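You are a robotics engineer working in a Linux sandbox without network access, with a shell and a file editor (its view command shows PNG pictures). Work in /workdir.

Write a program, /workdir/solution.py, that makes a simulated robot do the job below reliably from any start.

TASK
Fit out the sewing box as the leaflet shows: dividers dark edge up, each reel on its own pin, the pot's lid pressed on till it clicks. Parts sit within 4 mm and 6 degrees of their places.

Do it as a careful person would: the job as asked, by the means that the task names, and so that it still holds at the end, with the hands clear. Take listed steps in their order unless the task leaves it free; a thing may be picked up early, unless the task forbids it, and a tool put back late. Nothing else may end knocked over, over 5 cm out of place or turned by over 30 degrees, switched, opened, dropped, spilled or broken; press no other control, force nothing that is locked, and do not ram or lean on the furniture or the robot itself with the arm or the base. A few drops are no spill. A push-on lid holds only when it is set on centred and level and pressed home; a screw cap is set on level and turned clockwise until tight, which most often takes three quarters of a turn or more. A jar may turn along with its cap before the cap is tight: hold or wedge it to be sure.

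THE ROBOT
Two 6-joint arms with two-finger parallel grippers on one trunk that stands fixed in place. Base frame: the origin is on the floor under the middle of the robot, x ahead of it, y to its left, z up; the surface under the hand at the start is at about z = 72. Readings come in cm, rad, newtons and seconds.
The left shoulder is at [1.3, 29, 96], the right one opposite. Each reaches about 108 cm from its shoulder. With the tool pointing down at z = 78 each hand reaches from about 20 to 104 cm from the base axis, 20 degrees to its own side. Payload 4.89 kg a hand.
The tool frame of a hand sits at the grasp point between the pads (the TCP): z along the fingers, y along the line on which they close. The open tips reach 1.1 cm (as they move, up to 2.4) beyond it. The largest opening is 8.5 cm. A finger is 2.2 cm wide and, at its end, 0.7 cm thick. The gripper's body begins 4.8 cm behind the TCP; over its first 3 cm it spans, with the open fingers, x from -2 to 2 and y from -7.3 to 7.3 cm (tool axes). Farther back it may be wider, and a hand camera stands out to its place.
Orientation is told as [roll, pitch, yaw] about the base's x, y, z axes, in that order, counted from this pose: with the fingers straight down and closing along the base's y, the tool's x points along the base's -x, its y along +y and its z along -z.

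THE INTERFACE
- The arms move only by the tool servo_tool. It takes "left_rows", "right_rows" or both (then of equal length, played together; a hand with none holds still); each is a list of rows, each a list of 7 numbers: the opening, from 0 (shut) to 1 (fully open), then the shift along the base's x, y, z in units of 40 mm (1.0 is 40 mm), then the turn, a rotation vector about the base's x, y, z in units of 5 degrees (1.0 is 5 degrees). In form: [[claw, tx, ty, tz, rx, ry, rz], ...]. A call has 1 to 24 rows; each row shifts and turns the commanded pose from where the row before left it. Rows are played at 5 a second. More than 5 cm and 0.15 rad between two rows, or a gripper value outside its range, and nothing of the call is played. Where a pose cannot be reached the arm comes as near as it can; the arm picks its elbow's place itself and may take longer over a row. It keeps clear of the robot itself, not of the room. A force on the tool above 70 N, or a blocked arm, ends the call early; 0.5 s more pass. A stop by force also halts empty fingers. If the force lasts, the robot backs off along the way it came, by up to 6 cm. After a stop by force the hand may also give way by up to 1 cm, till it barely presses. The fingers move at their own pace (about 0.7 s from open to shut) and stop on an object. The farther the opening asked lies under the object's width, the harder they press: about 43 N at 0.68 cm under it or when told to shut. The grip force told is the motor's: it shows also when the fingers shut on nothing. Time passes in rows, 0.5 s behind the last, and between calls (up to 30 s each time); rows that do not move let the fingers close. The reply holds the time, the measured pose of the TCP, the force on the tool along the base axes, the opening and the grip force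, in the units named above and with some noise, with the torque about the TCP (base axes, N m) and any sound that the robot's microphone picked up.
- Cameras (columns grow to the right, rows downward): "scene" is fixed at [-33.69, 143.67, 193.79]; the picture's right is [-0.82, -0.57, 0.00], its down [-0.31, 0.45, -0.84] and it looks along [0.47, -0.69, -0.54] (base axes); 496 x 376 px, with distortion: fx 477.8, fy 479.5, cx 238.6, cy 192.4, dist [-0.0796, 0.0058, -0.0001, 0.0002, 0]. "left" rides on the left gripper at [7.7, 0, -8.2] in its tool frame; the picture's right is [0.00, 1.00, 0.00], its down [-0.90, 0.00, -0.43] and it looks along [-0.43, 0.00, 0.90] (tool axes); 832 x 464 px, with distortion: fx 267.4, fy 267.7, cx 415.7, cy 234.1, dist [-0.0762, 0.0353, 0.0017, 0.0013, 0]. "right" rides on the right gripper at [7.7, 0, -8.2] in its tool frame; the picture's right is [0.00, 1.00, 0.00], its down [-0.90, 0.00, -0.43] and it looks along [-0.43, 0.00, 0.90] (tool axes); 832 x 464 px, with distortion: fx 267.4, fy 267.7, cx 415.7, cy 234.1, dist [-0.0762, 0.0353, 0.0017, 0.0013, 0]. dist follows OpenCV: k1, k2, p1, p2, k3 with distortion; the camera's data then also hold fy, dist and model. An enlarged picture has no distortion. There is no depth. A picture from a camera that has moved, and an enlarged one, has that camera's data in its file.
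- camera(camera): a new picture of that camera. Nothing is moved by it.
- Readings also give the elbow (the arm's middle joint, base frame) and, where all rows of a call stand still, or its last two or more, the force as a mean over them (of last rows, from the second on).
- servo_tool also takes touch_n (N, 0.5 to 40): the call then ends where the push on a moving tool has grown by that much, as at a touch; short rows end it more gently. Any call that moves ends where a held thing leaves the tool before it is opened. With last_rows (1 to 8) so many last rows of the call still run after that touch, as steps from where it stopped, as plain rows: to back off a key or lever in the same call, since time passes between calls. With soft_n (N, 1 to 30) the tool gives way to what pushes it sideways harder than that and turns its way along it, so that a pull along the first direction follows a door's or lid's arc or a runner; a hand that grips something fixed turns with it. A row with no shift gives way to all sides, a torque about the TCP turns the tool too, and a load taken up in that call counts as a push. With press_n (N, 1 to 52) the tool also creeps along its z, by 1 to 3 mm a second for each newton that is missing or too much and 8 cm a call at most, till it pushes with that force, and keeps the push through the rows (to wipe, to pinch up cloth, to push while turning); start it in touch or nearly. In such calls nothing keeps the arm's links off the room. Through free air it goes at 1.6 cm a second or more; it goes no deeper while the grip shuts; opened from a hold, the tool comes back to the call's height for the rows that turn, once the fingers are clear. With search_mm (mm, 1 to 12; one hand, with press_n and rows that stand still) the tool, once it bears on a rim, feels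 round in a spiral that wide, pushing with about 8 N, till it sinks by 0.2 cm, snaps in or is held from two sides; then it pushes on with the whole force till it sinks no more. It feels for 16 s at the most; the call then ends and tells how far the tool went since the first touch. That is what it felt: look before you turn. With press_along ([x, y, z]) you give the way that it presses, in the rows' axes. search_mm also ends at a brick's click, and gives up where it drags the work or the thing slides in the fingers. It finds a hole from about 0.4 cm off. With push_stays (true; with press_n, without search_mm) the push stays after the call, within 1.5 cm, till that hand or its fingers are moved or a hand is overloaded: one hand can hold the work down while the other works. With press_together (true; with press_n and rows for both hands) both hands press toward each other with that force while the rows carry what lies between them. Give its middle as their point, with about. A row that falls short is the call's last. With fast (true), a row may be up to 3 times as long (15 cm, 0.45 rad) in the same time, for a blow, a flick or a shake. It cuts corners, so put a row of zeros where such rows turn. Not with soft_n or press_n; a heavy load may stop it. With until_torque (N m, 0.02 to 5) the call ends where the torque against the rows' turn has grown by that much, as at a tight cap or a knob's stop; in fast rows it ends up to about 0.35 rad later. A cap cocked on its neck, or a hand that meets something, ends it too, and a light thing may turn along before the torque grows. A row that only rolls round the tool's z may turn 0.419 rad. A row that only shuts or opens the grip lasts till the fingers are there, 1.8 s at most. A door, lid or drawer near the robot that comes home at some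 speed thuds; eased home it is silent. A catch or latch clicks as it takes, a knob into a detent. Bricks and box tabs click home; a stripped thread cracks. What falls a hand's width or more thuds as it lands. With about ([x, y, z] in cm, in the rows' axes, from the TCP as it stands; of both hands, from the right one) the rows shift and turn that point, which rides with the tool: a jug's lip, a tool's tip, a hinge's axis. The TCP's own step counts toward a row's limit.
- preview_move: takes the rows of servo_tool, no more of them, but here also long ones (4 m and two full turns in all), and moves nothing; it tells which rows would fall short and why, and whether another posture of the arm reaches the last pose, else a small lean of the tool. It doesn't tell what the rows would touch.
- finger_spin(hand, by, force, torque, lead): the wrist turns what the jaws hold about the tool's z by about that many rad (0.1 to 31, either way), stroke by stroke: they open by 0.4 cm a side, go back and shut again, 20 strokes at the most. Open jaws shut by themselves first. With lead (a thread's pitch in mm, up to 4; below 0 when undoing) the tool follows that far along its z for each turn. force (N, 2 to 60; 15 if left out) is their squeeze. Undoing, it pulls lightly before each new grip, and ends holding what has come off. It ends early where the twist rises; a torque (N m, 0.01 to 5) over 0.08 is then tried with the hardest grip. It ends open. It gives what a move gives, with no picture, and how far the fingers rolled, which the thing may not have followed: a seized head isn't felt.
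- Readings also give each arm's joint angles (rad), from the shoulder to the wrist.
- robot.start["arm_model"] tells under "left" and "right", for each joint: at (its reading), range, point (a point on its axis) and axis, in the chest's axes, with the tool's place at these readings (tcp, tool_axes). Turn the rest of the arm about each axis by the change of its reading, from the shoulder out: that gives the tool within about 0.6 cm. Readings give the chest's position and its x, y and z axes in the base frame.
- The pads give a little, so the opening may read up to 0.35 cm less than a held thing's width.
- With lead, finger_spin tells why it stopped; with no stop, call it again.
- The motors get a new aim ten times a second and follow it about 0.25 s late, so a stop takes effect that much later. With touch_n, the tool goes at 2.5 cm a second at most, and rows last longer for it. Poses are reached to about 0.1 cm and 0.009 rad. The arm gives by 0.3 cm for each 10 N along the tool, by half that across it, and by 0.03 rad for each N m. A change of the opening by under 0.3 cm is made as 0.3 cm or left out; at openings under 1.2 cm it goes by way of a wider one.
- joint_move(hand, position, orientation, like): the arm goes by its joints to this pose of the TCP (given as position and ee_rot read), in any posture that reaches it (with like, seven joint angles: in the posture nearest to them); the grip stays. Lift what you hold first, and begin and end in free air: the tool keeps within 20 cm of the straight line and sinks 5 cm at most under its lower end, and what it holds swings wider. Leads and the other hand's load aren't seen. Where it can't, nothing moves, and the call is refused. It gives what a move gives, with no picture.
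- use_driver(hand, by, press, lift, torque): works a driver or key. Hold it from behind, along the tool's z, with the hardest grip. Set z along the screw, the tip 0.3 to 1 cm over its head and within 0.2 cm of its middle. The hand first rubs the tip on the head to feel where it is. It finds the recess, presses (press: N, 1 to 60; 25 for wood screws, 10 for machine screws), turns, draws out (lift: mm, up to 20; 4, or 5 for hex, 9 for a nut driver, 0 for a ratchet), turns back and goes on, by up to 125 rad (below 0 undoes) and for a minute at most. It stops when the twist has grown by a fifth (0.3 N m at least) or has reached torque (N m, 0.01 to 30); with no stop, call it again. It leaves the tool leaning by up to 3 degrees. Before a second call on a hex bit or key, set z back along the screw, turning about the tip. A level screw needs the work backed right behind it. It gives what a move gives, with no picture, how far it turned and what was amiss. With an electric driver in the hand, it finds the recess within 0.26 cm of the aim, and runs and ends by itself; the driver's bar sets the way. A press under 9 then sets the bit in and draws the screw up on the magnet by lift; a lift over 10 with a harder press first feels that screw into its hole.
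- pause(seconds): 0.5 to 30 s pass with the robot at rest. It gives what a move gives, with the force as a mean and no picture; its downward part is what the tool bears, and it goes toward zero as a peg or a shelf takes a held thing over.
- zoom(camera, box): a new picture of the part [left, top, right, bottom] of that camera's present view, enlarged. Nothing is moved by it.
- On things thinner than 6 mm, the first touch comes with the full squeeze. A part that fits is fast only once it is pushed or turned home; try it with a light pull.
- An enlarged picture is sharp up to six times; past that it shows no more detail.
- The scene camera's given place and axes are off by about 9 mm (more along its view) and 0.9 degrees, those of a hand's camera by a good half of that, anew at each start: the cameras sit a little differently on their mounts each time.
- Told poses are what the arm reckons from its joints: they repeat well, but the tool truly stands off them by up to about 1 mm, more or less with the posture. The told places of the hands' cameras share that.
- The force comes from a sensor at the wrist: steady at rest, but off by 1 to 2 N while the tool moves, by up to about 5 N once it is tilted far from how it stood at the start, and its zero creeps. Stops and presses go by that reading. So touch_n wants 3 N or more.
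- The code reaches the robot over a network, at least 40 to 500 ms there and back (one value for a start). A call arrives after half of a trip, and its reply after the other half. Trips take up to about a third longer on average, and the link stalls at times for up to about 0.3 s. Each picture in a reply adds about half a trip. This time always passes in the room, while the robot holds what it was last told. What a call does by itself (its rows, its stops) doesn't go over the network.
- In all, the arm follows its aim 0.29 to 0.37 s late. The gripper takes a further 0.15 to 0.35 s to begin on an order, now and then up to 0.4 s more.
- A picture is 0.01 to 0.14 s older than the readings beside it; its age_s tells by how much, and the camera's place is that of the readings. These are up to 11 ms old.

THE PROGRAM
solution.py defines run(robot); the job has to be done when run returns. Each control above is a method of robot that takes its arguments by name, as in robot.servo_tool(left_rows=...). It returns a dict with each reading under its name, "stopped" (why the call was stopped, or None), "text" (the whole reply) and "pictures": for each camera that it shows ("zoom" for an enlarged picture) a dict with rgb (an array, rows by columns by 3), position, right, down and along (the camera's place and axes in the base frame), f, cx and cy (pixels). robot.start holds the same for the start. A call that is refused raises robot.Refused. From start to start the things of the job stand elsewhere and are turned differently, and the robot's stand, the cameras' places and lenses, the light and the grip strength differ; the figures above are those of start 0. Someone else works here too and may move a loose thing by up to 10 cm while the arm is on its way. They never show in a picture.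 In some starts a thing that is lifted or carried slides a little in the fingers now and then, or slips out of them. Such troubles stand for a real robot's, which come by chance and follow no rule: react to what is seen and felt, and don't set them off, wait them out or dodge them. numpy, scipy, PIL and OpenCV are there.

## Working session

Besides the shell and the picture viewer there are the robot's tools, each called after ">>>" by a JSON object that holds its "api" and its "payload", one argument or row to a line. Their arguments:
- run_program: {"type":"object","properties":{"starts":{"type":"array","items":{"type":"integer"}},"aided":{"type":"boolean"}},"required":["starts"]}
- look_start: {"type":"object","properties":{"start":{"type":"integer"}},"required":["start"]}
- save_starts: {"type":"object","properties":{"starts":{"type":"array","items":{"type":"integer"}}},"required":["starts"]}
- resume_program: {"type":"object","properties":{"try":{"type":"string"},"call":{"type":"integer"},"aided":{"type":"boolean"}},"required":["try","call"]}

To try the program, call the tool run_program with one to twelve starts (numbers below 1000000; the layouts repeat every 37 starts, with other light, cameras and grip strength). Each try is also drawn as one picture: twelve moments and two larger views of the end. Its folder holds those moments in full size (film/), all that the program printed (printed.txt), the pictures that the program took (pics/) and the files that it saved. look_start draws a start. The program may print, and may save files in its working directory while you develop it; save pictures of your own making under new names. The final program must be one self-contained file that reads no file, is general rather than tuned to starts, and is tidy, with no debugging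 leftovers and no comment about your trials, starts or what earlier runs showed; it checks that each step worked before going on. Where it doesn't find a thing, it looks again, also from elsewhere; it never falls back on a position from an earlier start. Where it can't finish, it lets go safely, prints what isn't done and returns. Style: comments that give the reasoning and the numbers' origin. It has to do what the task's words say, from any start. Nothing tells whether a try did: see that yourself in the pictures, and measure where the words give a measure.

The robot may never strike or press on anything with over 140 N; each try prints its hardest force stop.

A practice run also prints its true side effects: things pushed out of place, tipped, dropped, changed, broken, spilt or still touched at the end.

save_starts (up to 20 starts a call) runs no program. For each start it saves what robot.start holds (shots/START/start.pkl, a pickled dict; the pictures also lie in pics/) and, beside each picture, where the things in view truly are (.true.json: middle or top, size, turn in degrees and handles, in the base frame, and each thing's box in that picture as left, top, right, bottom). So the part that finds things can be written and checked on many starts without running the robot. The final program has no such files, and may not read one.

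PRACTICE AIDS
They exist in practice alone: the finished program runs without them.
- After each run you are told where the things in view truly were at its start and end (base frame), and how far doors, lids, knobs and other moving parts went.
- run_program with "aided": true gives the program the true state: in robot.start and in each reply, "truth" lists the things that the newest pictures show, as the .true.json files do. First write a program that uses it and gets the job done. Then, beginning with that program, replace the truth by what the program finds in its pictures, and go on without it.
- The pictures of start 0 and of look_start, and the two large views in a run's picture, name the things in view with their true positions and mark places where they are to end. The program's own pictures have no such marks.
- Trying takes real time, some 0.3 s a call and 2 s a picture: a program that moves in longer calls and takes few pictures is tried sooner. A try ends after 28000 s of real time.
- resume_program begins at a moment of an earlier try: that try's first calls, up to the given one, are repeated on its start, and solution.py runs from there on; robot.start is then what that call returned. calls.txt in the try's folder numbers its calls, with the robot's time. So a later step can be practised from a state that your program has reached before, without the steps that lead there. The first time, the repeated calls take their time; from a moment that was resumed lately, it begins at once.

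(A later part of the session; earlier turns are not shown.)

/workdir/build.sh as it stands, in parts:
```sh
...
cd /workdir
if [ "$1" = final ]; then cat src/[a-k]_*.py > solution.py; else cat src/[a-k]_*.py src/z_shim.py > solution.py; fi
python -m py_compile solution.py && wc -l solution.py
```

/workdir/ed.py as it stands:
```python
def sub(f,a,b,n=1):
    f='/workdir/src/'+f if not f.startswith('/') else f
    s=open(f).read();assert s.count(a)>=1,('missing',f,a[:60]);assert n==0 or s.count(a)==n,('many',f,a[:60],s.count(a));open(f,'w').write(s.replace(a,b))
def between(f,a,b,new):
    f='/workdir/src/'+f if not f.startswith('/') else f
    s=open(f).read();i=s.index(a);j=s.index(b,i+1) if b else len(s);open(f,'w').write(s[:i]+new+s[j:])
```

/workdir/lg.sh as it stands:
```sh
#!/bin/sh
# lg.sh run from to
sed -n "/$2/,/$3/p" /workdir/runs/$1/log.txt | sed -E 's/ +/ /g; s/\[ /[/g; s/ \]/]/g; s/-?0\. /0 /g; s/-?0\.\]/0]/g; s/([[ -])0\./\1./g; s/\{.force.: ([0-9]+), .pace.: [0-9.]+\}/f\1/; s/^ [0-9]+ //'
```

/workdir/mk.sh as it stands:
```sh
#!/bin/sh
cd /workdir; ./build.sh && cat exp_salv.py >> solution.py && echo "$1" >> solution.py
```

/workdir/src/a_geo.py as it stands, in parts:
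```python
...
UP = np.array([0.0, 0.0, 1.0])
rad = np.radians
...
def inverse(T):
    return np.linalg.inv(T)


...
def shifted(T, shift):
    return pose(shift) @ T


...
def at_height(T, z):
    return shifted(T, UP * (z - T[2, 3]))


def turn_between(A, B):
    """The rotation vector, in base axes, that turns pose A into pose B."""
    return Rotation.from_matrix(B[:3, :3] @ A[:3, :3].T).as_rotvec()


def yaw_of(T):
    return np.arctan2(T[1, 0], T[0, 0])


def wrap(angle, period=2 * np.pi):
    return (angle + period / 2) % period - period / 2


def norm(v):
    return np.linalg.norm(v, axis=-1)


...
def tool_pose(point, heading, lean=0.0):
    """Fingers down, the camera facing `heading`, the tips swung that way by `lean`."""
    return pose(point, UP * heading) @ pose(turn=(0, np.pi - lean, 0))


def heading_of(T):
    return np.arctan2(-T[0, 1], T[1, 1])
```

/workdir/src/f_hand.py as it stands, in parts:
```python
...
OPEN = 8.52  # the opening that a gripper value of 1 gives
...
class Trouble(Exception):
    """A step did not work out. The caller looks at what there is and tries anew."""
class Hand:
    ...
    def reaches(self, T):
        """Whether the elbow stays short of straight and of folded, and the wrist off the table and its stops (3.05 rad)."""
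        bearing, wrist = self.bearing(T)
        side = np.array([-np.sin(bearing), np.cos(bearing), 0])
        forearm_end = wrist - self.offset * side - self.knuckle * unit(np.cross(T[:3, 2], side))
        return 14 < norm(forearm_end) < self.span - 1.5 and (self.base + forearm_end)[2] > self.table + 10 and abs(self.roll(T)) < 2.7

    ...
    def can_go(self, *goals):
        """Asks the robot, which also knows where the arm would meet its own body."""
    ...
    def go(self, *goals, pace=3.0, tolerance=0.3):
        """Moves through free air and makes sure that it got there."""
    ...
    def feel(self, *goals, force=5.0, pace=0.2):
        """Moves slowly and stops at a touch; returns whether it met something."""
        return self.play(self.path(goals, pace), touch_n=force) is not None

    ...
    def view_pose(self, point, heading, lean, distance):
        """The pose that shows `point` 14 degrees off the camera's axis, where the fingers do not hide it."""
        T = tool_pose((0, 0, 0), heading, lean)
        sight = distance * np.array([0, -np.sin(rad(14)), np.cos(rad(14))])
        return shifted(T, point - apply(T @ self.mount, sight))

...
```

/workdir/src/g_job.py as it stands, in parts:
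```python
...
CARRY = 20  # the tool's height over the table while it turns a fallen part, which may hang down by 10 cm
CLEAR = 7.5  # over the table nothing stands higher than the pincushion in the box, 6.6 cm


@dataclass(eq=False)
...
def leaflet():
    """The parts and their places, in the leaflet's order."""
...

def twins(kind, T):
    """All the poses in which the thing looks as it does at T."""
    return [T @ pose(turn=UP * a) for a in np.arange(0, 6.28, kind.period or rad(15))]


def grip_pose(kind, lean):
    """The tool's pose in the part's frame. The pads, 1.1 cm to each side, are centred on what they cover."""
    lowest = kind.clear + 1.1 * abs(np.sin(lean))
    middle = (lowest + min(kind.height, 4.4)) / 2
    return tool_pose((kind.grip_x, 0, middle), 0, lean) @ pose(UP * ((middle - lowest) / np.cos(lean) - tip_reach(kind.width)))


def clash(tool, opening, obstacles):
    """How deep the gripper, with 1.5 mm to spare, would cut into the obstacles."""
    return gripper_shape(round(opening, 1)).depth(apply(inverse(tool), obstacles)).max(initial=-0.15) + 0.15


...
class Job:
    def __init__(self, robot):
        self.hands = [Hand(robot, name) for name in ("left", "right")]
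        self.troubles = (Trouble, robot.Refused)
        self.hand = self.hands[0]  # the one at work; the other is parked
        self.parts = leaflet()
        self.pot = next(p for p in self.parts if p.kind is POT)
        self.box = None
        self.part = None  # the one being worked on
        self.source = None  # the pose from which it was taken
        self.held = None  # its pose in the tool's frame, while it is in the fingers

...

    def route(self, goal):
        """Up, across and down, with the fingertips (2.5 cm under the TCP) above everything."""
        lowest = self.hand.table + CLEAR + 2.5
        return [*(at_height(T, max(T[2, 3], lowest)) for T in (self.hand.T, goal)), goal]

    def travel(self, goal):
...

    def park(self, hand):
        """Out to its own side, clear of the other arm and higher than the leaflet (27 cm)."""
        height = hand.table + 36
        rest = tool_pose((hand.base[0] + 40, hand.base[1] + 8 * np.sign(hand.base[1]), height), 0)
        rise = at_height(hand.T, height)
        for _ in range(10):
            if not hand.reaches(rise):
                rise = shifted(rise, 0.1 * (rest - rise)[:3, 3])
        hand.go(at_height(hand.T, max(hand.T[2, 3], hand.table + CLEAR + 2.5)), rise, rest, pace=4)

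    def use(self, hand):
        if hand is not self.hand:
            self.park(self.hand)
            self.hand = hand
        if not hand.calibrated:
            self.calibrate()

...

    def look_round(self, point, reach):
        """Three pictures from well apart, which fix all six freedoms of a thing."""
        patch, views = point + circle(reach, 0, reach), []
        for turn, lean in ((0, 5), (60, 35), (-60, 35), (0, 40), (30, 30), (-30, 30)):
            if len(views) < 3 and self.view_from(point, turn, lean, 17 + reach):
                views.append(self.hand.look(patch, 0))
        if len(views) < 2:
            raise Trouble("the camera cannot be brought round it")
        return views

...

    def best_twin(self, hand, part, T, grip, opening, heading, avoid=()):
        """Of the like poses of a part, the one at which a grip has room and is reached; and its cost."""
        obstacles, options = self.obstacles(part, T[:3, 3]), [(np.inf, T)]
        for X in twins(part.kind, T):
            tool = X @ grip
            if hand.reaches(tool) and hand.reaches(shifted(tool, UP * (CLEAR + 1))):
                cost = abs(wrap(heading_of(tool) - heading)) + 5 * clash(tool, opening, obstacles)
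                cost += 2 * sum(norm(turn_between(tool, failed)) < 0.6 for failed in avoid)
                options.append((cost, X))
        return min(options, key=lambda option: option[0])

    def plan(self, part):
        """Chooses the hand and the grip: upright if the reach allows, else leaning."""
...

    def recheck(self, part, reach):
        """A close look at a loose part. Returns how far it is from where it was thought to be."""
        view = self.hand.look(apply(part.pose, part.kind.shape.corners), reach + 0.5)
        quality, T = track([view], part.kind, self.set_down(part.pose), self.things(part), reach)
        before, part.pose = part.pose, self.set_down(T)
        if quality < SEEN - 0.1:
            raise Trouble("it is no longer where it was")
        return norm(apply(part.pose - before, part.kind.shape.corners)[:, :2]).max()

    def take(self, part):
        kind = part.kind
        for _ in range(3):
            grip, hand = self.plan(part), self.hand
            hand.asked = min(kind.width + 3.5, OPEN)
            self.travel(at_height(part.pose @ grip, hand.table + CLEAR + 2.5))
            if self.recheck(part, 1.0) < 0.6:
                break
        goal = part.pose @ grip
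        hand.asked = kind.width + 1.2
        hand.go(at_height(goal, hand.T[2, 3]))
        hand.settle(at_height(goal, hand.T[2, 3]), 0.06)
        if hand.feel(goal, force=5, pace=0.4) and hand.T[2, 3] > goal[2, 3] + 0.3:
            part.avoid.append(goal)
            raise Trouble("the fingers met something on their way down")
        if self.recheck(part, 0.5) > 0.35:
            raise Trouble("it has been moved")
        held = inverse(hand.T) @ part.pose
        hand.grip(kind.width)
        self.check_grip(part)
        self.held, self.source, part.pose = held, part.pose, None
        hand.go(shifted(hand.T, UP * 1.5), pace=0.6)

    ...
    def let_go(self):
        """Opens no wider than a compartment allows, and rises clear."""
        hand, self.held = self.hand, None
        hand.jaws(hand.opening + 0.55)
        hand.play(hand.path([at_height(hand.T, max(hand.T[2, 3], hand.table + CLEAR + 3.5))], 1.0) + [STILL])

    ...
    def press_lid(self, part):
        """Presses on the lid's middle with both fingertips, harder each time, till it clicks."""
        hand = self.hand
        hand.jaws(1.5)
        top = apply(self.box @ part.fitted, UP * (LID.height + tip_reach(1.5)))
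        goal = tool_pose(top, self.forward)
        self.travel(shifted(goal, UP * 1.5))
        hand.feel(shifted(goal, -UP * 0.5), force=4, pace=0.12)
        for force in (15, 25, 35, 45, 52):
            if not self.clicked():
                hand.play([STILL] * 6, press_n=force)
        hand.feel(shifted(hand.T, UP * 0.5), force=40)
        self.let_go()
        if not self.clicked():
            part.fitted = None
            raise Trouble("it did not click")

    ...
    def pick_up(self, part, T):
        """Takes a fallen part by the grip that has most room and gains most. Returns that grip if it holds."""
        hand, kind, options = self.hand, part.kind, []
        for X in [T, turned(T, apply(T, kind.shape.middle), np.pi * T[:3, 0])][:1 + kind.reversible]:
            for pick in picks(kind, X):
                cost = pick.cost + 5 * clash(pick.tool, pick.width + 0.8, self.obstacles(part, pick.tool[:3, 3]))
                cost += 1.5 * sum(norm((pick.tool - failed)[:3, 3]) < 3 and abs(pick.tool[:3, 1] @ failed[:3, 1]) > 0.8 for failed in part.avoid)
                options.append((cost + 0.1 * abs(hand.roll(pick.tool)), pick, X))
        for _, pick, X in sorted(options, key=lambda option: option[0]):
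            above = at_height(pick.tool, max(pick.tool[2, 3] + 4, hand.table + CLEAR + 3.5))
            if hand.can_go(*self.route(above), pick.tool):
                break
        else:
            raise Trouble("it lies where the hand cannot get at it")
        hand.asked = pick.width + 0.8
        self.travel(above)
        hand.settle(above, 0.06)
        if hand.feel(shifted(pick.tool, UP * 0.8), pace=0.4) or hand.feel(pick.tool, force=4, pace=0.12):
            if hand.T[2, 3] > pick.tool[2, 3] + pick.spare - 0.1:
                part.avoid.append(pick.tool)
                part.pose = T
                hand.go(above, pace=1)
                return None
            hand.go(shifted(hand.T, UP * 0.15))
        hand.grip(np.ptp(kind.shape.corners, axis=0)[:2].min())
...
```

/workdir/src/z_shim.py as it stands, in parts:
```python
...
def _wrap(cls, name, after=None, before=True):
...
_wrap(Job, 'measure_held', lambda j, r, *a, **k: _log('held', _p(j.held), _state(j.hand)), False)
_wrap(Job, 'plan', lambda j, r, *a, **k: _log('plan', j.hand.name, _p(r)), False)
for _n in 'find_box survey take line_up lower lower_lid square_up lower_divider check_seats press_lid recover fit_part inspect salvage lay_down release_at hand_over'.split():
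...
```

```bash
cd /workdir && python - <<'E'
from ed import *
between('g_job.py','    def route(self','    def park(','''    def route(self, goal, *beyond):
        """Up, across and down, with the fingertips (2.5 cm under the TCP) above everything.

        Where the arm would meet its own body, it goes by way of the box. None if there is no way to the goal and beyond.
        """
        hand = self.hand
        start, end = (at_height(T, max(T[2, 3], hand.table + HOVER)) for T in (hand.T, goal))
        over_box = at_height(tool_pose(self.box[:3, 3], self.forward), max(start[2, 3], end[2, 3]))
        return next((way for way in ([start, end, goal], [start, over_box, end, goal]) if hand.can_go(*way, *beyond)), None)

    def travel(self, goal, *beyond, tolerance=0.3):
        """Goes there if there is a way; returns whether there was."""
        way = self.route(goal, *beyond)
        if way:
            self.hand.go(*way, tolerance=tolerance)
        return bool(way)

''')
sub('g_job.py','''CLEAR = 7.5  # over the table nothing stands higher than the pincushion in the box, 6.6 cm
''','''CLEAR = 7.5  # over the table nothing stands higher than the pincushion in the box, 6.6 cm
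HOVER = CLEAR + 2.5  # the tool's height at which its fingertips clear that
''')
sub('g_job.py','''        """Up, across and down, with the fingertips (2.5 cm under the TCP) above everything.

        Where the arm would meet its own body, it goes by way of the box. None if there is no way to the goal and beyond.
        """''','''        """Up, across and down; by way of the box if the arm would meet its own body. None if there is no way there and beyond."""''')
sub('g_job.py','max(hand.T[2, 3], hand.table + CLEAR + 2.5)), rise','max(hand.T[2, 3], hand.table + HOVER)), rise')
between('g_job.py','        hand = self.hand\n        for extra in (0, 10','    def look_round','''        self.hand.asked = OPEN
        leans = [lean + extra for extra in (0, 10, -10, 20, -20, 30) if -25 <= lean + extra <= 45]
        return any(self.travel(self.hand.view_pose(point, self.forward + rad(turn), rad(a), distance), tolerance=3) for a in leans)

''')
between('g_job.py','    def best_twin(','    def recheck(','''    def ranked_twins(self, hand, part, T, grip, opening, heading, avoid=()):
        """The like poses of a part at which a grip is in reach, as (cost, pose). Those with room for it come first."""
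        obstacles, options = self.obstacles(part, T[:3, 3]), []
        for X in twins(part.kind, T):
            tool = X @ grip
            if hand.reaches(tool) and hand.reaches(shifted(tool, UP * (CLEAR + 1))):
                cost = abs(wrap(heading_of(tool) - heading)) + 5 * clash(tool, opening, obstacles)
                cost += 2 * sum(norm(turn_between(tool, failed)) < 0.6 for failed in avoid)
                options.append((cost, X))
        return cheapest_first(options)

    def approach(self, part):
        """Chooses the hand and the grip, upright if the reach allows, and moves over the part. Returns the grip."""
        kind, options = part.kind, []
        for hand, lean in itertools.product(self.hands, rad([0, 5, 10, 15, 20, -10])):
            grip = grip_pose(kind, lean)
            # Facing the back of the box keeps the camera away from the leaflet.
            for putting, seat in self.ranked_twins(hand, part, self.box @ part.seat, grip, kind.width + 0.5, self.forward - 0.1)[:1]:
                cost = putting + 2 * abs(lean) + 0.8 * (hand is not self.hand)
                options += [(cost + taking, hand, grip, source, inverse(self.box) @ seat)
                            for taking, source in self.ranked_twins(hand, part, part.pose, grip, kind.width + 1.2, yaw_of(seat), part.avoid)]
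        for _, hand, grip, source, seat in cheapest_first(options)[:80]:
            self.use(hand)
            hand.asked = min(kind.width + 3.5, OPEN)
            taking, putting = source @ grip, self.box @ seat @ grip
            if self.travel(at_height(taking, hand.table + HOVER), taking, *(shifted(T, UP * CLEAR) for T in (taking, putting)), putting):
                part.pose, part.seat = source, seat
                return grip
        raise Trouble("no hand reaches both it and its place")

''')
sub('g_job.py','''            grip, hand = self.plan(part), self.hand
            hand.asked = min(kind.width + 3.5, OPEN)
            self.travel(at_height(part.pose @ grip, hand.table + CLEAR + 2.5))
''','''            grip, hand = self.approach(part), self.hand
''')
sub('g_job.py','''        self.travel(shifted(goal, UP * 1.5))
        hand.feel(shifted(goal, -UP * 0.5)''','''        hand.go(at_height(goal, hand.T[2, 3]), shifted(goal, UP * 1.5))
        hand.feel(shifted(goal, -UP * 0.5)''')
sub('g_job.py','''        for _, pick, X in sorted(options, key=lambda option: option[0]):
            above = at_height(pick.tool, max(pick.tool[2, 3] + 4, hand.table + CLEAR + 3.5))
            if hand.can_go(*self.route(above), pick.tool):
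                break
        else:
            raise Trouble("it lies where the hand cannot get at it")
        hand.asked = pick.width + 0.8
        self.travel(above)
''','''        for _, pick, X in cheapest_first(options):
            above = at_height(pick.tool, max(pick.tool[2, 3] + 4, hand.table + HOVER + 1))
            hand.asked = pick.width + 0.8
            if self.travel(above, pick.tool):
                break
        else:
            raise Trouble("it lies where the hand cannot get at it")
''')
sub('g_job.py','sorted(options, key=lambda option: option[0]):\n            if giver','cheapest_first(options):\n            if giver')
sub('g_job.py','hand.table + CLEAR + 3.5))], 1.0)','hand.table + HOVER + 1))], 1.0)')
sub('g_job.py','''def twins(kind, T):''','''def cheapest_first(options):
    return sorted(options, key=lambda option: option[0])


def twins(kind, T):''')
sub('z_shim.py',"_wrap(Job, 'plan',","_wrap(Job, 'approach',")
E
grep -n "CLEAR\|self.travel\|self.route" src/g_job.py; ./mk.sh "DROP = DO = (4,7,8,10,11,12,13)"
```

```text
7:CLEAR = 7.5  # over the table nothing stands higher than the pincushion in the box, 6.6 cm
8:HOVER = CLEAR + 2.5  # the tool's height at which its fingertips clear that
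144:        way = self.route(goal, *beyond)
173:        return any(self.travel(self.hand.view_pose(point, self.forward + rad(turn), rad(a), distance), tolerance=3) for a in leans)
330:            if hand.reaches(tool) and hand.reaches(shifted(tool, UP * (CLEAR + 1))):
350:            if self.travel(at_height(taking, hand.table + HOVER), taking, *(shifted(T, UP * CLEAR) for T in (taking, putting)), putting):
428:            high = shifted(goal, UP * (CLEAR - 1 - kind.entry))
631:            if self.travel(above, pick.tool):
737:                    hand.go(at_height(tool, hand.T[2, 3]), shifted(tool, UP * CLEAR))
738:                    hand.settle(shifted(tool, UP * CLEAR))
1794 solution.py
```

>>> {"api": "run_program", "payload": {
  "starts": [1,2,18],
  "aided": true
}}

```text
start 1: the program ran to its end; ended at 3012 s after 2487 calls; force stops 8, the hardest at 416 N; side effects: sewbox red on the floor; pressed on work table with the arm or base; picture: runs/020_start1/film.png
truly, at the start (base frame, cm): sewing box middle [72.0, -10.5, 74.7], turned -90.0 degrees; long divider middle [72.4, 16.3, 73.9], turned -88.0 degrees; short divider middle [68.0, 16.1, 73.9], turned -88.0 degrees; long divider middle [81.2, 16.6, 73.9], turned -88.0 degrees; short divider middle [76.8, 16.4, 73.9], turned -88.0 degrees; red cotton reel middle [81.0, -40.5, 74.7], turned -90.0 degrees; orange cotton reel middle [74.5, -28.7, 74.7], turned -90.0 degrees; yellow cotton reel middle [81.0, -46.3, 74.7], turned -90.0 degrees; green cotton reel middle [81.0, -28.7, 74.7], turned -90.0 degrees; blue cotton reel middle [74.5, -34.5, 74.7], turned -90.0 degrees; purple cotton reel middle [81.0, -34.5, 74.7], turned -90.0 degrees; pincushion block middle [67.6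, -30.5, 75.3], turned -90.0 degrees; button pot middle [67.6, -39.5, 74.6], turned -90.0 degrees; brass thimble middle [67.4, -46.3, 73.6], turned -90.0 degrees; button pot lid middle [74.3, -43.7, 73.1], turned -90.0 degrees; notions tray middle [74.0, -37.5, 72.8], turned -90.0 degrees
truly, at the end (base frame, cm): sewing box middle [72.0, -10.5, 74.7], turned -90.0 degrees; long divider middle [88.2, 20.7, 73.9], turned -122.0 degrees; short divider middle [85.5, 24.4, 73.9], turned -122.0 degrees; long divider middle [95.8, 16.0, 73.9], turned -123.0 degrees; short divider middle [91.9, 18.3, 73.9], turned -122.0 degrees; red cotton reel middle [25.5, 58.6, 1.5], turned 62.0 degrees; orange cotton reel middle [74.5, -28.7, 74.7], turned -90.0 degrees; yellow cotton reel middle [81.0, -46.3, 74.7], turned -90.0 degrees; green cotton reel middle [81.0, -28.7, 74.7], turned -90.0 degrees; blue cotton reel middle [74.5, -34.5, 74.7], turned -90.0 degrees; purple cotton reel middle [81.0, -34.4, 74.7], turned -90.0 degrees; pincushion block middle [68.3, -33.3, 75.3], turned -90.0 degrees; button pot middle [66.6, -10.5, 75.1], turned 154.0 degrees; brass thimble middle [51.1, 1.8, 72.9], turned 0.0 degrees; button pot lid middle [66.6, -10.5, 76.9], turned 180.0 degrees
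red reel: DROPPED
red reel: the right arm did not get to its goal
red reel: the camera cannot be brought round it
red reel: the left arm was stopped: stopped in row 1 (right hand): the force on the tool passed its limit at 162 N (the readings are from after the stop); the commanded pose is now the measured one
red reel: the left arm was stopped: stopped in row 4 (right hand): the arm was blocked (arm near the robot's body); the commanded pose is now the measured one
red reel: the right arm did not get to its goal
green reel: no hand reaches both it and its place
green reel: the camera cannot be brought round it
green reel: the left arm was stopped: stopped in row 1 (right hand): the force on the tool passed its limit at 109 N (the readings are from after the stop); the commanded pose is now the measured one
green reel: the left arm was stopped: stopped in row 3 (right hand): the arm was blocked (forearm on something outside); the commanded pose is now the measured one
green reel: the camera cannot be brought round it
green reel: the camera cannot be brought round it
blue reel: no hand reaches both it and its place
blue reel: the camera cannot be brought round it
blue reel: the camera cannot be brought round it
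blue reel: the camera cannot be brought round it
blue reel: the camera cannot be brought round it
blue reel: the camera cannot be brought round it
pincushion: the right arm did not get to its goal
pincushion: DROPPED
pincushion: the fingers met something on their way down
pincushion: the fingers met something on their way down
pincushion: the fingers met something on their way down
pincushion: the fingers met something on their way down
button pot: the fingers met something on their way down
button pot: DROPPED
thimble: DROPPED
thimble: it is no longer where it was
thimble: it is not in sight
thimble: it is not in sight
thimble: it is not in sight
thimble: it is not in sight
lid: DROPPED
lid: the fingers met something on their way down
Not fitted: back long divider, front long divider, left short divider, right short divider, red reel, orange reel, yellow reel, green reel, blue reel, purple reel, pincushion, thimble.

start 2: the program crashed; ended at 1148 s after 766 calls; force stops 4, the hardest at 444 N; side effects: sewbox lid is still touched; pressed on the robot itself with the arm or base; picture: runs/020_start2/film.png
truly, at the start (base frame, cm): sewing box middle [43.7, 51.9, 74.7], turned -45.0 degrees; long divider middle [25.0, 69.5, 73.9], turned -45.0 degrees; short divider middle [21.8, 66.4, 73.9], turned -45.0 degrees; long divider middle [31.2, 75.7, 73.9], turned -45.0 degrees; short divider middle [28.1, 72.6, 73.9], turned -45.0 degrees; red cotton reel middle [71.8, 35.7, 74.7], turned -45.0 degrees; orange cotton reel middle [58.8, 39.5, 74.7], turned -45.0 degrees; yellow cotton reel middle [75.9, 31.6, 74.7], turned -45.0 degrees; green cotton reel middle [63.4, 44.1, 74.7], turned -45.0 degrees; blue cotton reel middle [62.9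, 35.4, 74.7], turned -45.0 degrees; purple cotton reel middle [67.5, 40.0, 74.7], turned -45.0 degrees; pincushion block middle [55.2, 33.3, 75.3], turned -45.0 degrees; button pot middle [61.6, 26.9, 74.6], turned -45.0 degrees; brass thimble middle [66.3, 22.0, 73.6], turned -45.0 degrees; button pot lid middle [69.3, 28.7, 73.1], turned -45.0 degrees; divider tray middle [26.5, 71.1, 72.8], turned -45.0 degrees
truly, at the end (base frame, cm): sewing box middle [43.7, 51.9, 74.7], turned -45.0 degrees; long divider middle [25.0, 69.5, 73.9], turned -45.0 degrees; short divider middle [21.8, 66.4, 73.9], turned -45.0 degrees; long divider middle [31.2, 75.7, 73.9], turned -45.0 degrees; short divider middle [28.1, 72.6, 73.9], turned -45.0 degrees; red cotton reel middle [42.6, 60.7, 75.2], turned 92.0 degrees; orange cotton reel middle [58.8, 39.5, 74.7], turned -45.0 degrees; yellow cotton reel middle [76.1, 31.3, 74.7], turned -43.0 degrees; green cotton reel middle [38.8, 57.0, 75.2], turned 48.0 degrees; blue cotton reel middle [43.7, 51.9, 75.2], turned 43.0 degrees; purple cotton reel middle [67.5, 40.0, 74.7], turned -45.0 degrees; pincushion block middle [34.9, 53.1, 75.8], turned -45.0 degrees; button pot middle [45.4, 20.1, 74.1], turned -136.0 degrees; brass thimble middle [44.8, 43.1, 76.5], turned -63.0 degrees; button pot lid middle [41.9, 49.3, 79.2], turned -51.0 degrees; divider tray middle [26.5, 71.1, 72.8], turned -45.0 degrees
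asured one
blue reel: DROPPED
pincushion: DROPPED
button pot: DROPPED
button pot: the left arm was stopped: stopped in row 1 (left hand): the force on the tool passed its limit at 284 N (the readings are from after the stop); the commanded pose is now the measured one
button pot: the left arm was stopped: stopped in row 1 (left hand): the arm was blocked (arm near the robot's body); the commanded pose is now the measured one
button pot: the left arm was stopped: stopped in row 2 (left hand): the arm was blocked (arm near the robot's body); the commanded pose is now the measured one
button pot: the left arm was stopped: stopped in row 2 (left hand): the arm was blocked (arm near the robot's body); the commanded pose is now the measured one
button pot: the left arm was stopped: stopped in row 2 (left hand): the arm was blocked (arm near the robot's body); the commanded pose is now the measured one
thimble: DROPPED
lid: DROPPED
Traceback (most recent call last):
  File "solution.py", line 1793, in run
    try: _run(_Robot(robot))
         ~~~~^^^^^^^^^^^^^^^
  File "solution.py", line 1709, in run
    job.work()
    ~~~~~~~~^^
  File "solution.py", line 1814, in _work
    with suppress(Trouble): self.fit_part(self.parts[k])
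                            ~~~~~~~~~~~~~^^^^^^^^^^^^^^^
  File "solution.py", line 1741, in g
    try: r = f(s, *a, **k)
             ~^^^^^^^^^^^^
  File "solution.py", line 1676, in fit_part
    self.put_in(part)
    ~~~~~~~~~~~^^^^^^
  File "solution.py", line 1436, in put_in
    self.line_up(part)
    ~~~~~~~~~~~~^^^^^^
  File "solution.py", line 1809, in _drop
    _line_up(self, part)
    ~~~~~~~~^^^^^^^^^^^^
  File "solution.py", line 1741, in g
    try: r = f(s, *a, **k)
             ~^^^^^^^^^^^^
  File "solution.py", line 1351, in line_up
    self.measure_held(part)
    ~~~~~~~~~~~~~~~~~^^^^^^
  File "solution.py", line 1741, in g
    try: r = f(s, *a, **k)
             ~^^^^^^^^^^^^
  File "solution.py", line 1327, in measure_held
    points = np.vstack([points, apply(self.box @ self.pot.fitted, POT.shape.corners)])
                                      ~~~~~~~~~^~~~~~~~~~~~~~~~~
ValueError: matmul: Input operand 1 does not have enough dimensions (has 0, gufunc core with signature (n?,k),(k,m?)->(n?,m?) requires 1)

start 18: the program ran to its end; ended at 953 s after 584 calls; force stops 0; side effects: none; picture: runs/020_start18/film.png
truly, at the start (base frame, cm): sewing box middle [50.6, -44.2, 74.7], turned -135.0 degrees; long divider middle [69.5, -25.0, 73.9], turned -135.0 degrees; short divider middle [66.4, -21.8, 73.9], turned -135.0 degrees; long divider middle [75.7, -31.2, 73.9], turned -135.0 degrees; short divider middle [72.6, -28.1, 73.9], turned -135.0 degrees; red cotton reel middle [35.7, -71.8, 74.7], turned -135.0 degrees; orange cotton reel middle [39.5, -58.8, 74.7], turned -135.0 degrees; yellow cotton reel middle [31.6, -75.9, 74.7], turned -135.0 degrees; green cotton reel middle [44.1, -63.4, 74.7], turned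 -135.0 degrees; blue cotton reel middle [35.4, -62.9, 74.7], turned -135.0 degrees; purple cotton reel middle [40.0, -67.5, 74.7], turned -135.0 degrees; pincushion block middle [33.3, -55.2, 75.3], turned -135.0 degrees; button pot middle [26.9, -61.6, 74.6], turned -135.0 degrees; brass thimble middle [22.0, -66.3, 73.6], turned -135.0 degrees; button pot lid middle [28.7, -69.3, 73.1], turned -135.0 degrees; notions tray middle [32.9, -64.7, 72.8], turned -135.0 degrees
truly, at the end (base frame, cm): sewing box middle [50.6, -44.2, 74.7], turned -135.0 degrees; long divider middle [69.5, -25.0, 73.9], turned -135.0 degrees; short divider middle [66.4, -21.8, 73.9], turned -135.0 degrees; long divider middle [75.7, -31.2, 73.9], turned -135.0 degrees; short divider middle [72.6, -28.1, 73.9], turned -135.0 degrees; red cotton reel middle [59.3, -43.1, 75.2], turned -120.0 degrees; orange cotton reel middle [39.5, -58.8, 74.7], turned -135.0 degrees; yellow cotton reel middle [31.6, -75.9, 74.7], turned -135.0 degrees; green cotton reel middle [55.5, -39.3, 75.2], turned -60.0 degrees; blue cotton reel middle [50.6, -44.2, 75.2], turned -135.0 degrees; purple cotton reel middle [39.4, -68.3, 74.7], turned -138.0 degrees; pincushion block middle [51.7, -35.5, 75.8], turned -135.0 degrees; button pot middle [46.8, -40.4, 75.1], turned -131.0 degrees; brass thimble middle [41.8, -45.4, 76.5], turned -135.0 degrees; button pot lid middle [46.8, -40.4, 76.9], turned -135.0 degrees; notions tray middle [32.9, -64.7, 72.8], turned -135.0 degrees
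red reel: DROPPED
green reel: DROPPED
blue reel: DROPPED
pincushion: DROPPED
button pot: DROPPED
button pot: it slipped out of the fingers
thimble: DROPPED
lid: DROPPED
Not fitted: back long divider, front long divider, left short divider, right short divider, orange reel, yellow reel, purple reel.
```

```bash
cd /workdir && ./lg.sh 020_start1 'fit_part red' 'fit_part green' | grep -v "preview\|look \|track\|fit \(box\|part\)" | cut -c1-190 | head -70; echo; ./lg.sh 020_start2 'fit_part red' 'fit_part thim' | grep -v "preview\|look \|track\|fit \(box\|part\)" | cut -c1-170 | grep -B12 -A3 "passed its limit" | head -90
```

```text
c22 fit_part red reel
c22 survey
c23 calibrate
c26 locate box .89[72.1 -10.6 72.1] .73[72.1 -10.6 72.1]
c29 locate box .91[72.1 -10.5 72.1] .70[72.1 -10.5 72.1]
c32 locate box .91[71.9 -10.5 72.] .73[71.9 -10.5 72.] .40[71.9 -13.4 72.]
c35 locate box .88[71.9 -10.5 72.] .71[71.9 -10.5 72.]
c38 locate box .90[71.9 -10.5 72.] .72[71.9 -10.5 72.] .40[71.9 -14.1 72.] .40[71.9 -14.1 72.]
c38 calibrated right [.03 -.21 0][-.1 .3 -.2] box [71.93 -10.48 71.99][0 0 -90.1] [1. 1. .98]
c44 locate lid .89[74.2 -43.7 72.5] .57[74.6 -43.8 72.]
c44 locate thimble .89[67.3 -46.2 72.5] .71[67.5 -46.4 72.] .41[67.5 -45.6 72.5] .39[81.6 -49. 72.]
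c44 locate button pot .83[67.6 -39.4 72.6] .62[67.6 -39.5 72.]
c44 locate pincushion .89[67.6 -30.4 72.5] .64[67.6 -30.4 72.]
c44 locate purple reel .84[81. -34.5 72.5] .70[81.2 -34.4 72.1]
c44 locate blue reel .89[74.5 -34.5 72.5] .69[74.6 -34.4 72.]
c44 locate green reel .86[81. -28.7 72.5] .68[81.4 -28.5 72.]
c44 locate yellow reel .69[80.9 -46.3 72.5] .68[80.9 -46.3 72.5] .50[81.2 -46.5 72.] .48[81.2 -46.4 72.]
c44 locate orange reel .89[74.5 -28.7 72.5] .67[74.6 -28.5 72.1]
c44 locate red reel .78[80.9 -40.5 72.5] .78[80.9 -40.5 72.5] .67[81.2 -40.5 72.] .67[81.2 -40.5 72.]
c44 locate left short divider .41[71.7 -23. 72.]
c44 take red reel
c46 plan right [0 0 4.78][180 0 180]
c48 settle F[.7 -.4 -.6] M[.07 .09 0] op 4.11 z 9.96
c49 feel False f5 F[.9 -.4 -.6] M[.07 .11 0] op 4.11 z 5.28
c51 jaws (2.3,) F[.8 -.3 -.5] M[.04 .1 -.01] op 2.92 z 5.31
c53 recover red reel
c54 jaws (4.06,) F[1. -.3 -.9] M[.06 .13 -.01] op 4.11 z 12.81
c55 find_box
c58 survey
c64 locate lid .94[74.2 -43.7 72.5] .62[74.3 -43.8 72.]
c64 locate button pot .90[67.5 -39.5 72.6] .57[67.5 -39.4 72.] .43[67.7 -39.2 72.5] .39[67.8 -39.3 72.]
c64 locate pincushion .82[67.5 -30.5 72.5] .67[67.6 -30.4 72.]
c64 locate purple reel .90[81. -34.4 72.5] .74[81.1 -34.4 72.]
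c64 locate blue reel .79[74.4 -34.5 72.5] .79[74.4 -34.5 72.5] .65[74.6 -34.5 72.] .64[74.6 -34.5 72.]
c64 locate green reel .83[80.9 -28.7 72.5] .63[81.1 -28.6 72.1]
c64 locate yellow reel .74[80.9 -46.3 72.4] .74[80.9 -46.3 72.4] .62[81.1 -46.5 72.] .58[81.1 -46.5 72.]
c64 locate orange reel .89[74.4 -28.7 72.5] .67[74.5 -28.6 72.]
c64 locate left short divider .46[71.2 -22.8 72.]
c64 salvage red reel
c64 find_fallen red reel
c73 locate red reel .77[79.5 -40.6 74.] .77[79.5 -40.6 74.] .76[80.6 -36.3 74.] .75[80.6 -36.3 74.]
c82 fallen ('[30.05 7.63 2.03][90 0 -104.5]', 'tilt 90 true tilt 90 err [-.03 .09 -.01]')
c82 pick_up red reel
c87 settle F[1.2 -.5 -1.4] M[.13 .14 .03] op 3.77 z 10.95
c88 feel False {'pace': .4} F[1.4 0 -.6] M[.02 .17 .03] op 3.77 z 4.54
c89 feel False f4 F[1.3 -.7 -.7] M[.13 .15 .06] op 3.77 z 3.72
c90 jaws (np.float64(2.312509212152167),) F[1.3 -.2 -.8] M[.06 .16 .04] op 2.81 z 3.72
c92 picked ('[79.62 -40.13 75.7][180 -20 75.4]', 'w 2.91 lean 65 flat False cost .31')
c92 lay_down red reel
c93 release_at red reel
c96 feel False {'pace': .4} F[1.4 2.6 -1.8] M[-.25 -.16 -.36] op 2.81 [-26.53 5.06 .1][-5. -.1 -119.5]
c97 feel True f4 F[1. 2.4 -4.] M[-.34 -.34 -.35] op 2.81 [-26.57 5.05 -.84][-5.5 -.2 -120]
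c99 jaws (3.31,) F[1.9 2.5 -2.] M[-.27 -.18 -.39] op 3.26 z 4.39
c100 jaws (4.76,) F[2. 2.5 -1.9] M[-.26 -.15 -.4] op 4.77 z 4.39
c101 ! right hand out of reach, approached as far as the arm can: row 2 (row 2: the arm would meet the robot's body; short by 1.2 cm and .0 rad)
c102 ! right hand out of reach, approached as far as the arm can: row 1 (row 1: the arm would meet the robot's body; short by 1.4 cm and .0 rad)
c102 ! TROUBLE the right arm did not get to its goal
c102 recover red reel
c103 jaws (5.319999999999999,) F[2. 2. -2.1] M[-.25 -.18 -.36] op 5.37 z 5.09
c104 ! right hand out of reach, approached as far as the arm can: row 2 (row 2: the arm would meet the robot's body; short by 1.0 cm and .0 rad)
c104 find_box
c117 survey
c139 salvage red reel
c139 find_fallen red reel
c189 ! TROUBLE the camera cannot be brought round it
c189 recover red reel
c190 jaws (5.92,) F[8.8 1.4 -3.9] M[-.11 -.03 -.12] op 5.88 z 5.87
c191 ! right hand out of reach, approached as far as the arm can: row 2 (row 2: the arm would meet the robot's body; short by .6 cm and .0 rad)
c191 find_box
c198 ! right hand out of reach, approached as far as the arm can: row 2 (row 2: the arm would meet the robot's body; short by .4 cm and .0 rad)

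c69 settle F[0 -.2 -.9] M[0 -.06 .01] op 3.67 z 10.98
c70 feel False {'pace': .4} F[.3 0 -.3] M[0 0 -.01] op 3.67 z 4.50
c71 feel True f4 F[.2 -.2 -.3] M[.01 -.01 0] op 3.67 z 4.14
c73 jaws (np.float64(2.312509212152167),) F[.4 .2 -.9] M[-.05 -.03 -.02] op 2.87 z 4.24
c75 picked ('[72.83 37.25 75.73][180 -20 -53.2]', 'w 2.91 lean 65 flat False cost .29')
c75 lay_down red reel
c76 release_at red reel
c79 feel False {'pace': .4} F[-.9 -.1 -.8] M[.06 -.24 -.05] op 2.87 [-26.57 -31.03 .13][-4.3 -.1 -89.3]
c80 feel True f4 F[-.4 -.8 -.5] M[.13 -.25 .01] op 2.87 [-26.6 -31.02 -.81][-4.7 0 -89.9]
c82 jaws (3.37,) F[-.3 -.5 -1.] M[.13 -.23 .01] op 3.37 z 4.47
c83 jaws (4.87,) F[-.4 -.4 -1.1] M[.12 -.25 -.02] op 4.88 z 4.47
c84 find_fallen red reel
c86 ! STOP stopped in row 3 (left hand): the force on the tool passed its limit at 444 N (the readings are from after the stop); the commanded pose is now the measured on
c86 ! TROUBLE the left arm was stopped: stopped in row 3 (left hand): the force on the tool passed its limit at 444 N (the readings are from after the stop); the commande
c86 recover red reel
c87 jaws (8.18,) F[-.8 -.3 -1.3] M[.15 -.29 -.06] op 8.19 z 10.33
c88 ! left hand out of reach, approached as far as the arm can: row 1 (row 1: the arm would meet the robot's body; short by 1.3 cm and .035 rad)
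--
c211 settle F[.2 -.7 -.3] M[.1 -.01 .02] op 3.76 z 10.93
c212 feel False {'pace': .4} F[0 -.3 -.5] M[.05 -.06 .01] op 3.76 z 4.54
c213 feel False f4 F[-.3 -.5 -.2] M[.07 -.07 .02] op 3.76 z 3.74
c214 jaws (np.float64(2.312509212152167),) F[-.3 -.2 -.1] M[.04 -.1 .03] op 2.92 z 3.76
c216 picked ('[61.86 44.34 75.73][180 -20 -45.2]', 'w 2.91 lean 65 flat False cost .30')
c216 lay_down green reel
c217 release_at green reel
c220 feel False {'pace': .4} F[-.7 -.1 -.6] M[.03 -.2 -.05] op 2.92 [-21.08 -31.02 .19][-4.4 -.5 -89.6]
c221 feel True f4 F[-.3 -.2 -.5] M[.07 -.18 0] op 2.92 [-21.08 -30.97 -.77][-4.3 .1 -89.9]
c223 jaws (3.42,) F[-1. -.4 -.6] M[.07 -.22 -.06] op 3.43 z 4.49
c224 jaws (4.93,) F[-.9 -.3 -.8] M[.08 -.24 -.04] op 4.96 z 4.48
c225 find_fallen green reel
c227 ! STOP stopped in row 1 (left hand): the force on the tool passed its limit at 442 N (the readings are from after the stop); the commanded pose is now the measured o
c227 ! TROUBLE the left arm was stopped: stopped in row 1 (left hand): the force on the tool passed its limit at 442 N (the readings are from after the stop); the command
c227 recover green reel
c228 jaws (7.95,) F[-.6 -.3 -2.3] M[.14 -.41 -.04] op 7.80 z 7.61
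c229 find_box
--
c506 settle F[-.2 0 -.6] M[0 -.09 .01] op 5.12 z 11.01
c507 feel False {'pace': .4} F[-.1 -.3 -.1] M[.06 -.05 .02] op 5.12 z 5.17
c508 feel False f4 F[-.3 0 -.3] M[0 -.08 .01] op 5.12 z 4.33
c509 jaws (np.float64(3.714738348561221),) F[.1 .1 -.3] M[-.01 -.01 -.01] op 4.20 z 4.33
c511 picked ('[52.7 35.87 76.29][180 -20 -43.6]', 'w 4.31 lean 65 flat False cost .24')
c511 lay_down button pot
c512 release_at button pot
c515 feel False {'pace': .4} F[-.8 -.2 -1.] M[.07 -.23 -.06] op 4.20 [-15.71 -23.95 .13][3.1 .5 90.3]
c516 feel True f4 F[-1.6 1. 5.5] M[-.51 .46 -.23] op 4.20 [-15.7 -24. -.62][3.1 .7 90.2]
c518 jaws (4.7,) F[-1.3 -.1 -.9] M[.09 -.29 -.11] op 4.73 z 4.35
c519 jaws (6.23,) F[-1. 0 -.8] M[.07 -.25 -.09] op 6.24 z 4.35
c520 find_fallen button pot
c522 ! STOP stopped in row 1 (left hand): the force on the tool passed its limit at 284 N (the readings are from after the stop); the commanded pose is now the measured o
c522 ! TROUBLE the left arm was stopped: stopped in row 1 (left hand): the force on the tool passed its limit at 284 N (the readings are from after the stop); the command
c522 recover button pot
c523 jaws (8.620000000000001,) F[8.3 -3.7 -9.9] M[.48 -1.1 .61] op 8.52 z 16.68
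c524 find_box
c526 ! STOP stopped in row 3 (left hand): the force on the tool passed its limit at 107 N (the readings are from after the stop); the commanded pose is now the measured o
c527 ! left hand out of reach, approached as far as the arm can: row 2 (row 2: joint 5 at its end (1 is at the shoulder); short by 3.9 cm and .0 rad)
c528 ! STOP stopped in row 1 (left hand): the arm was blocked (arm near the robot's body); the commanded pose is now the measured one
c528 ! TROUBLE the left arm was stopped: stopped in row 1 (left hand): the arm was blocked (arm near the robot's body); the commanded pose is now the measured one
```

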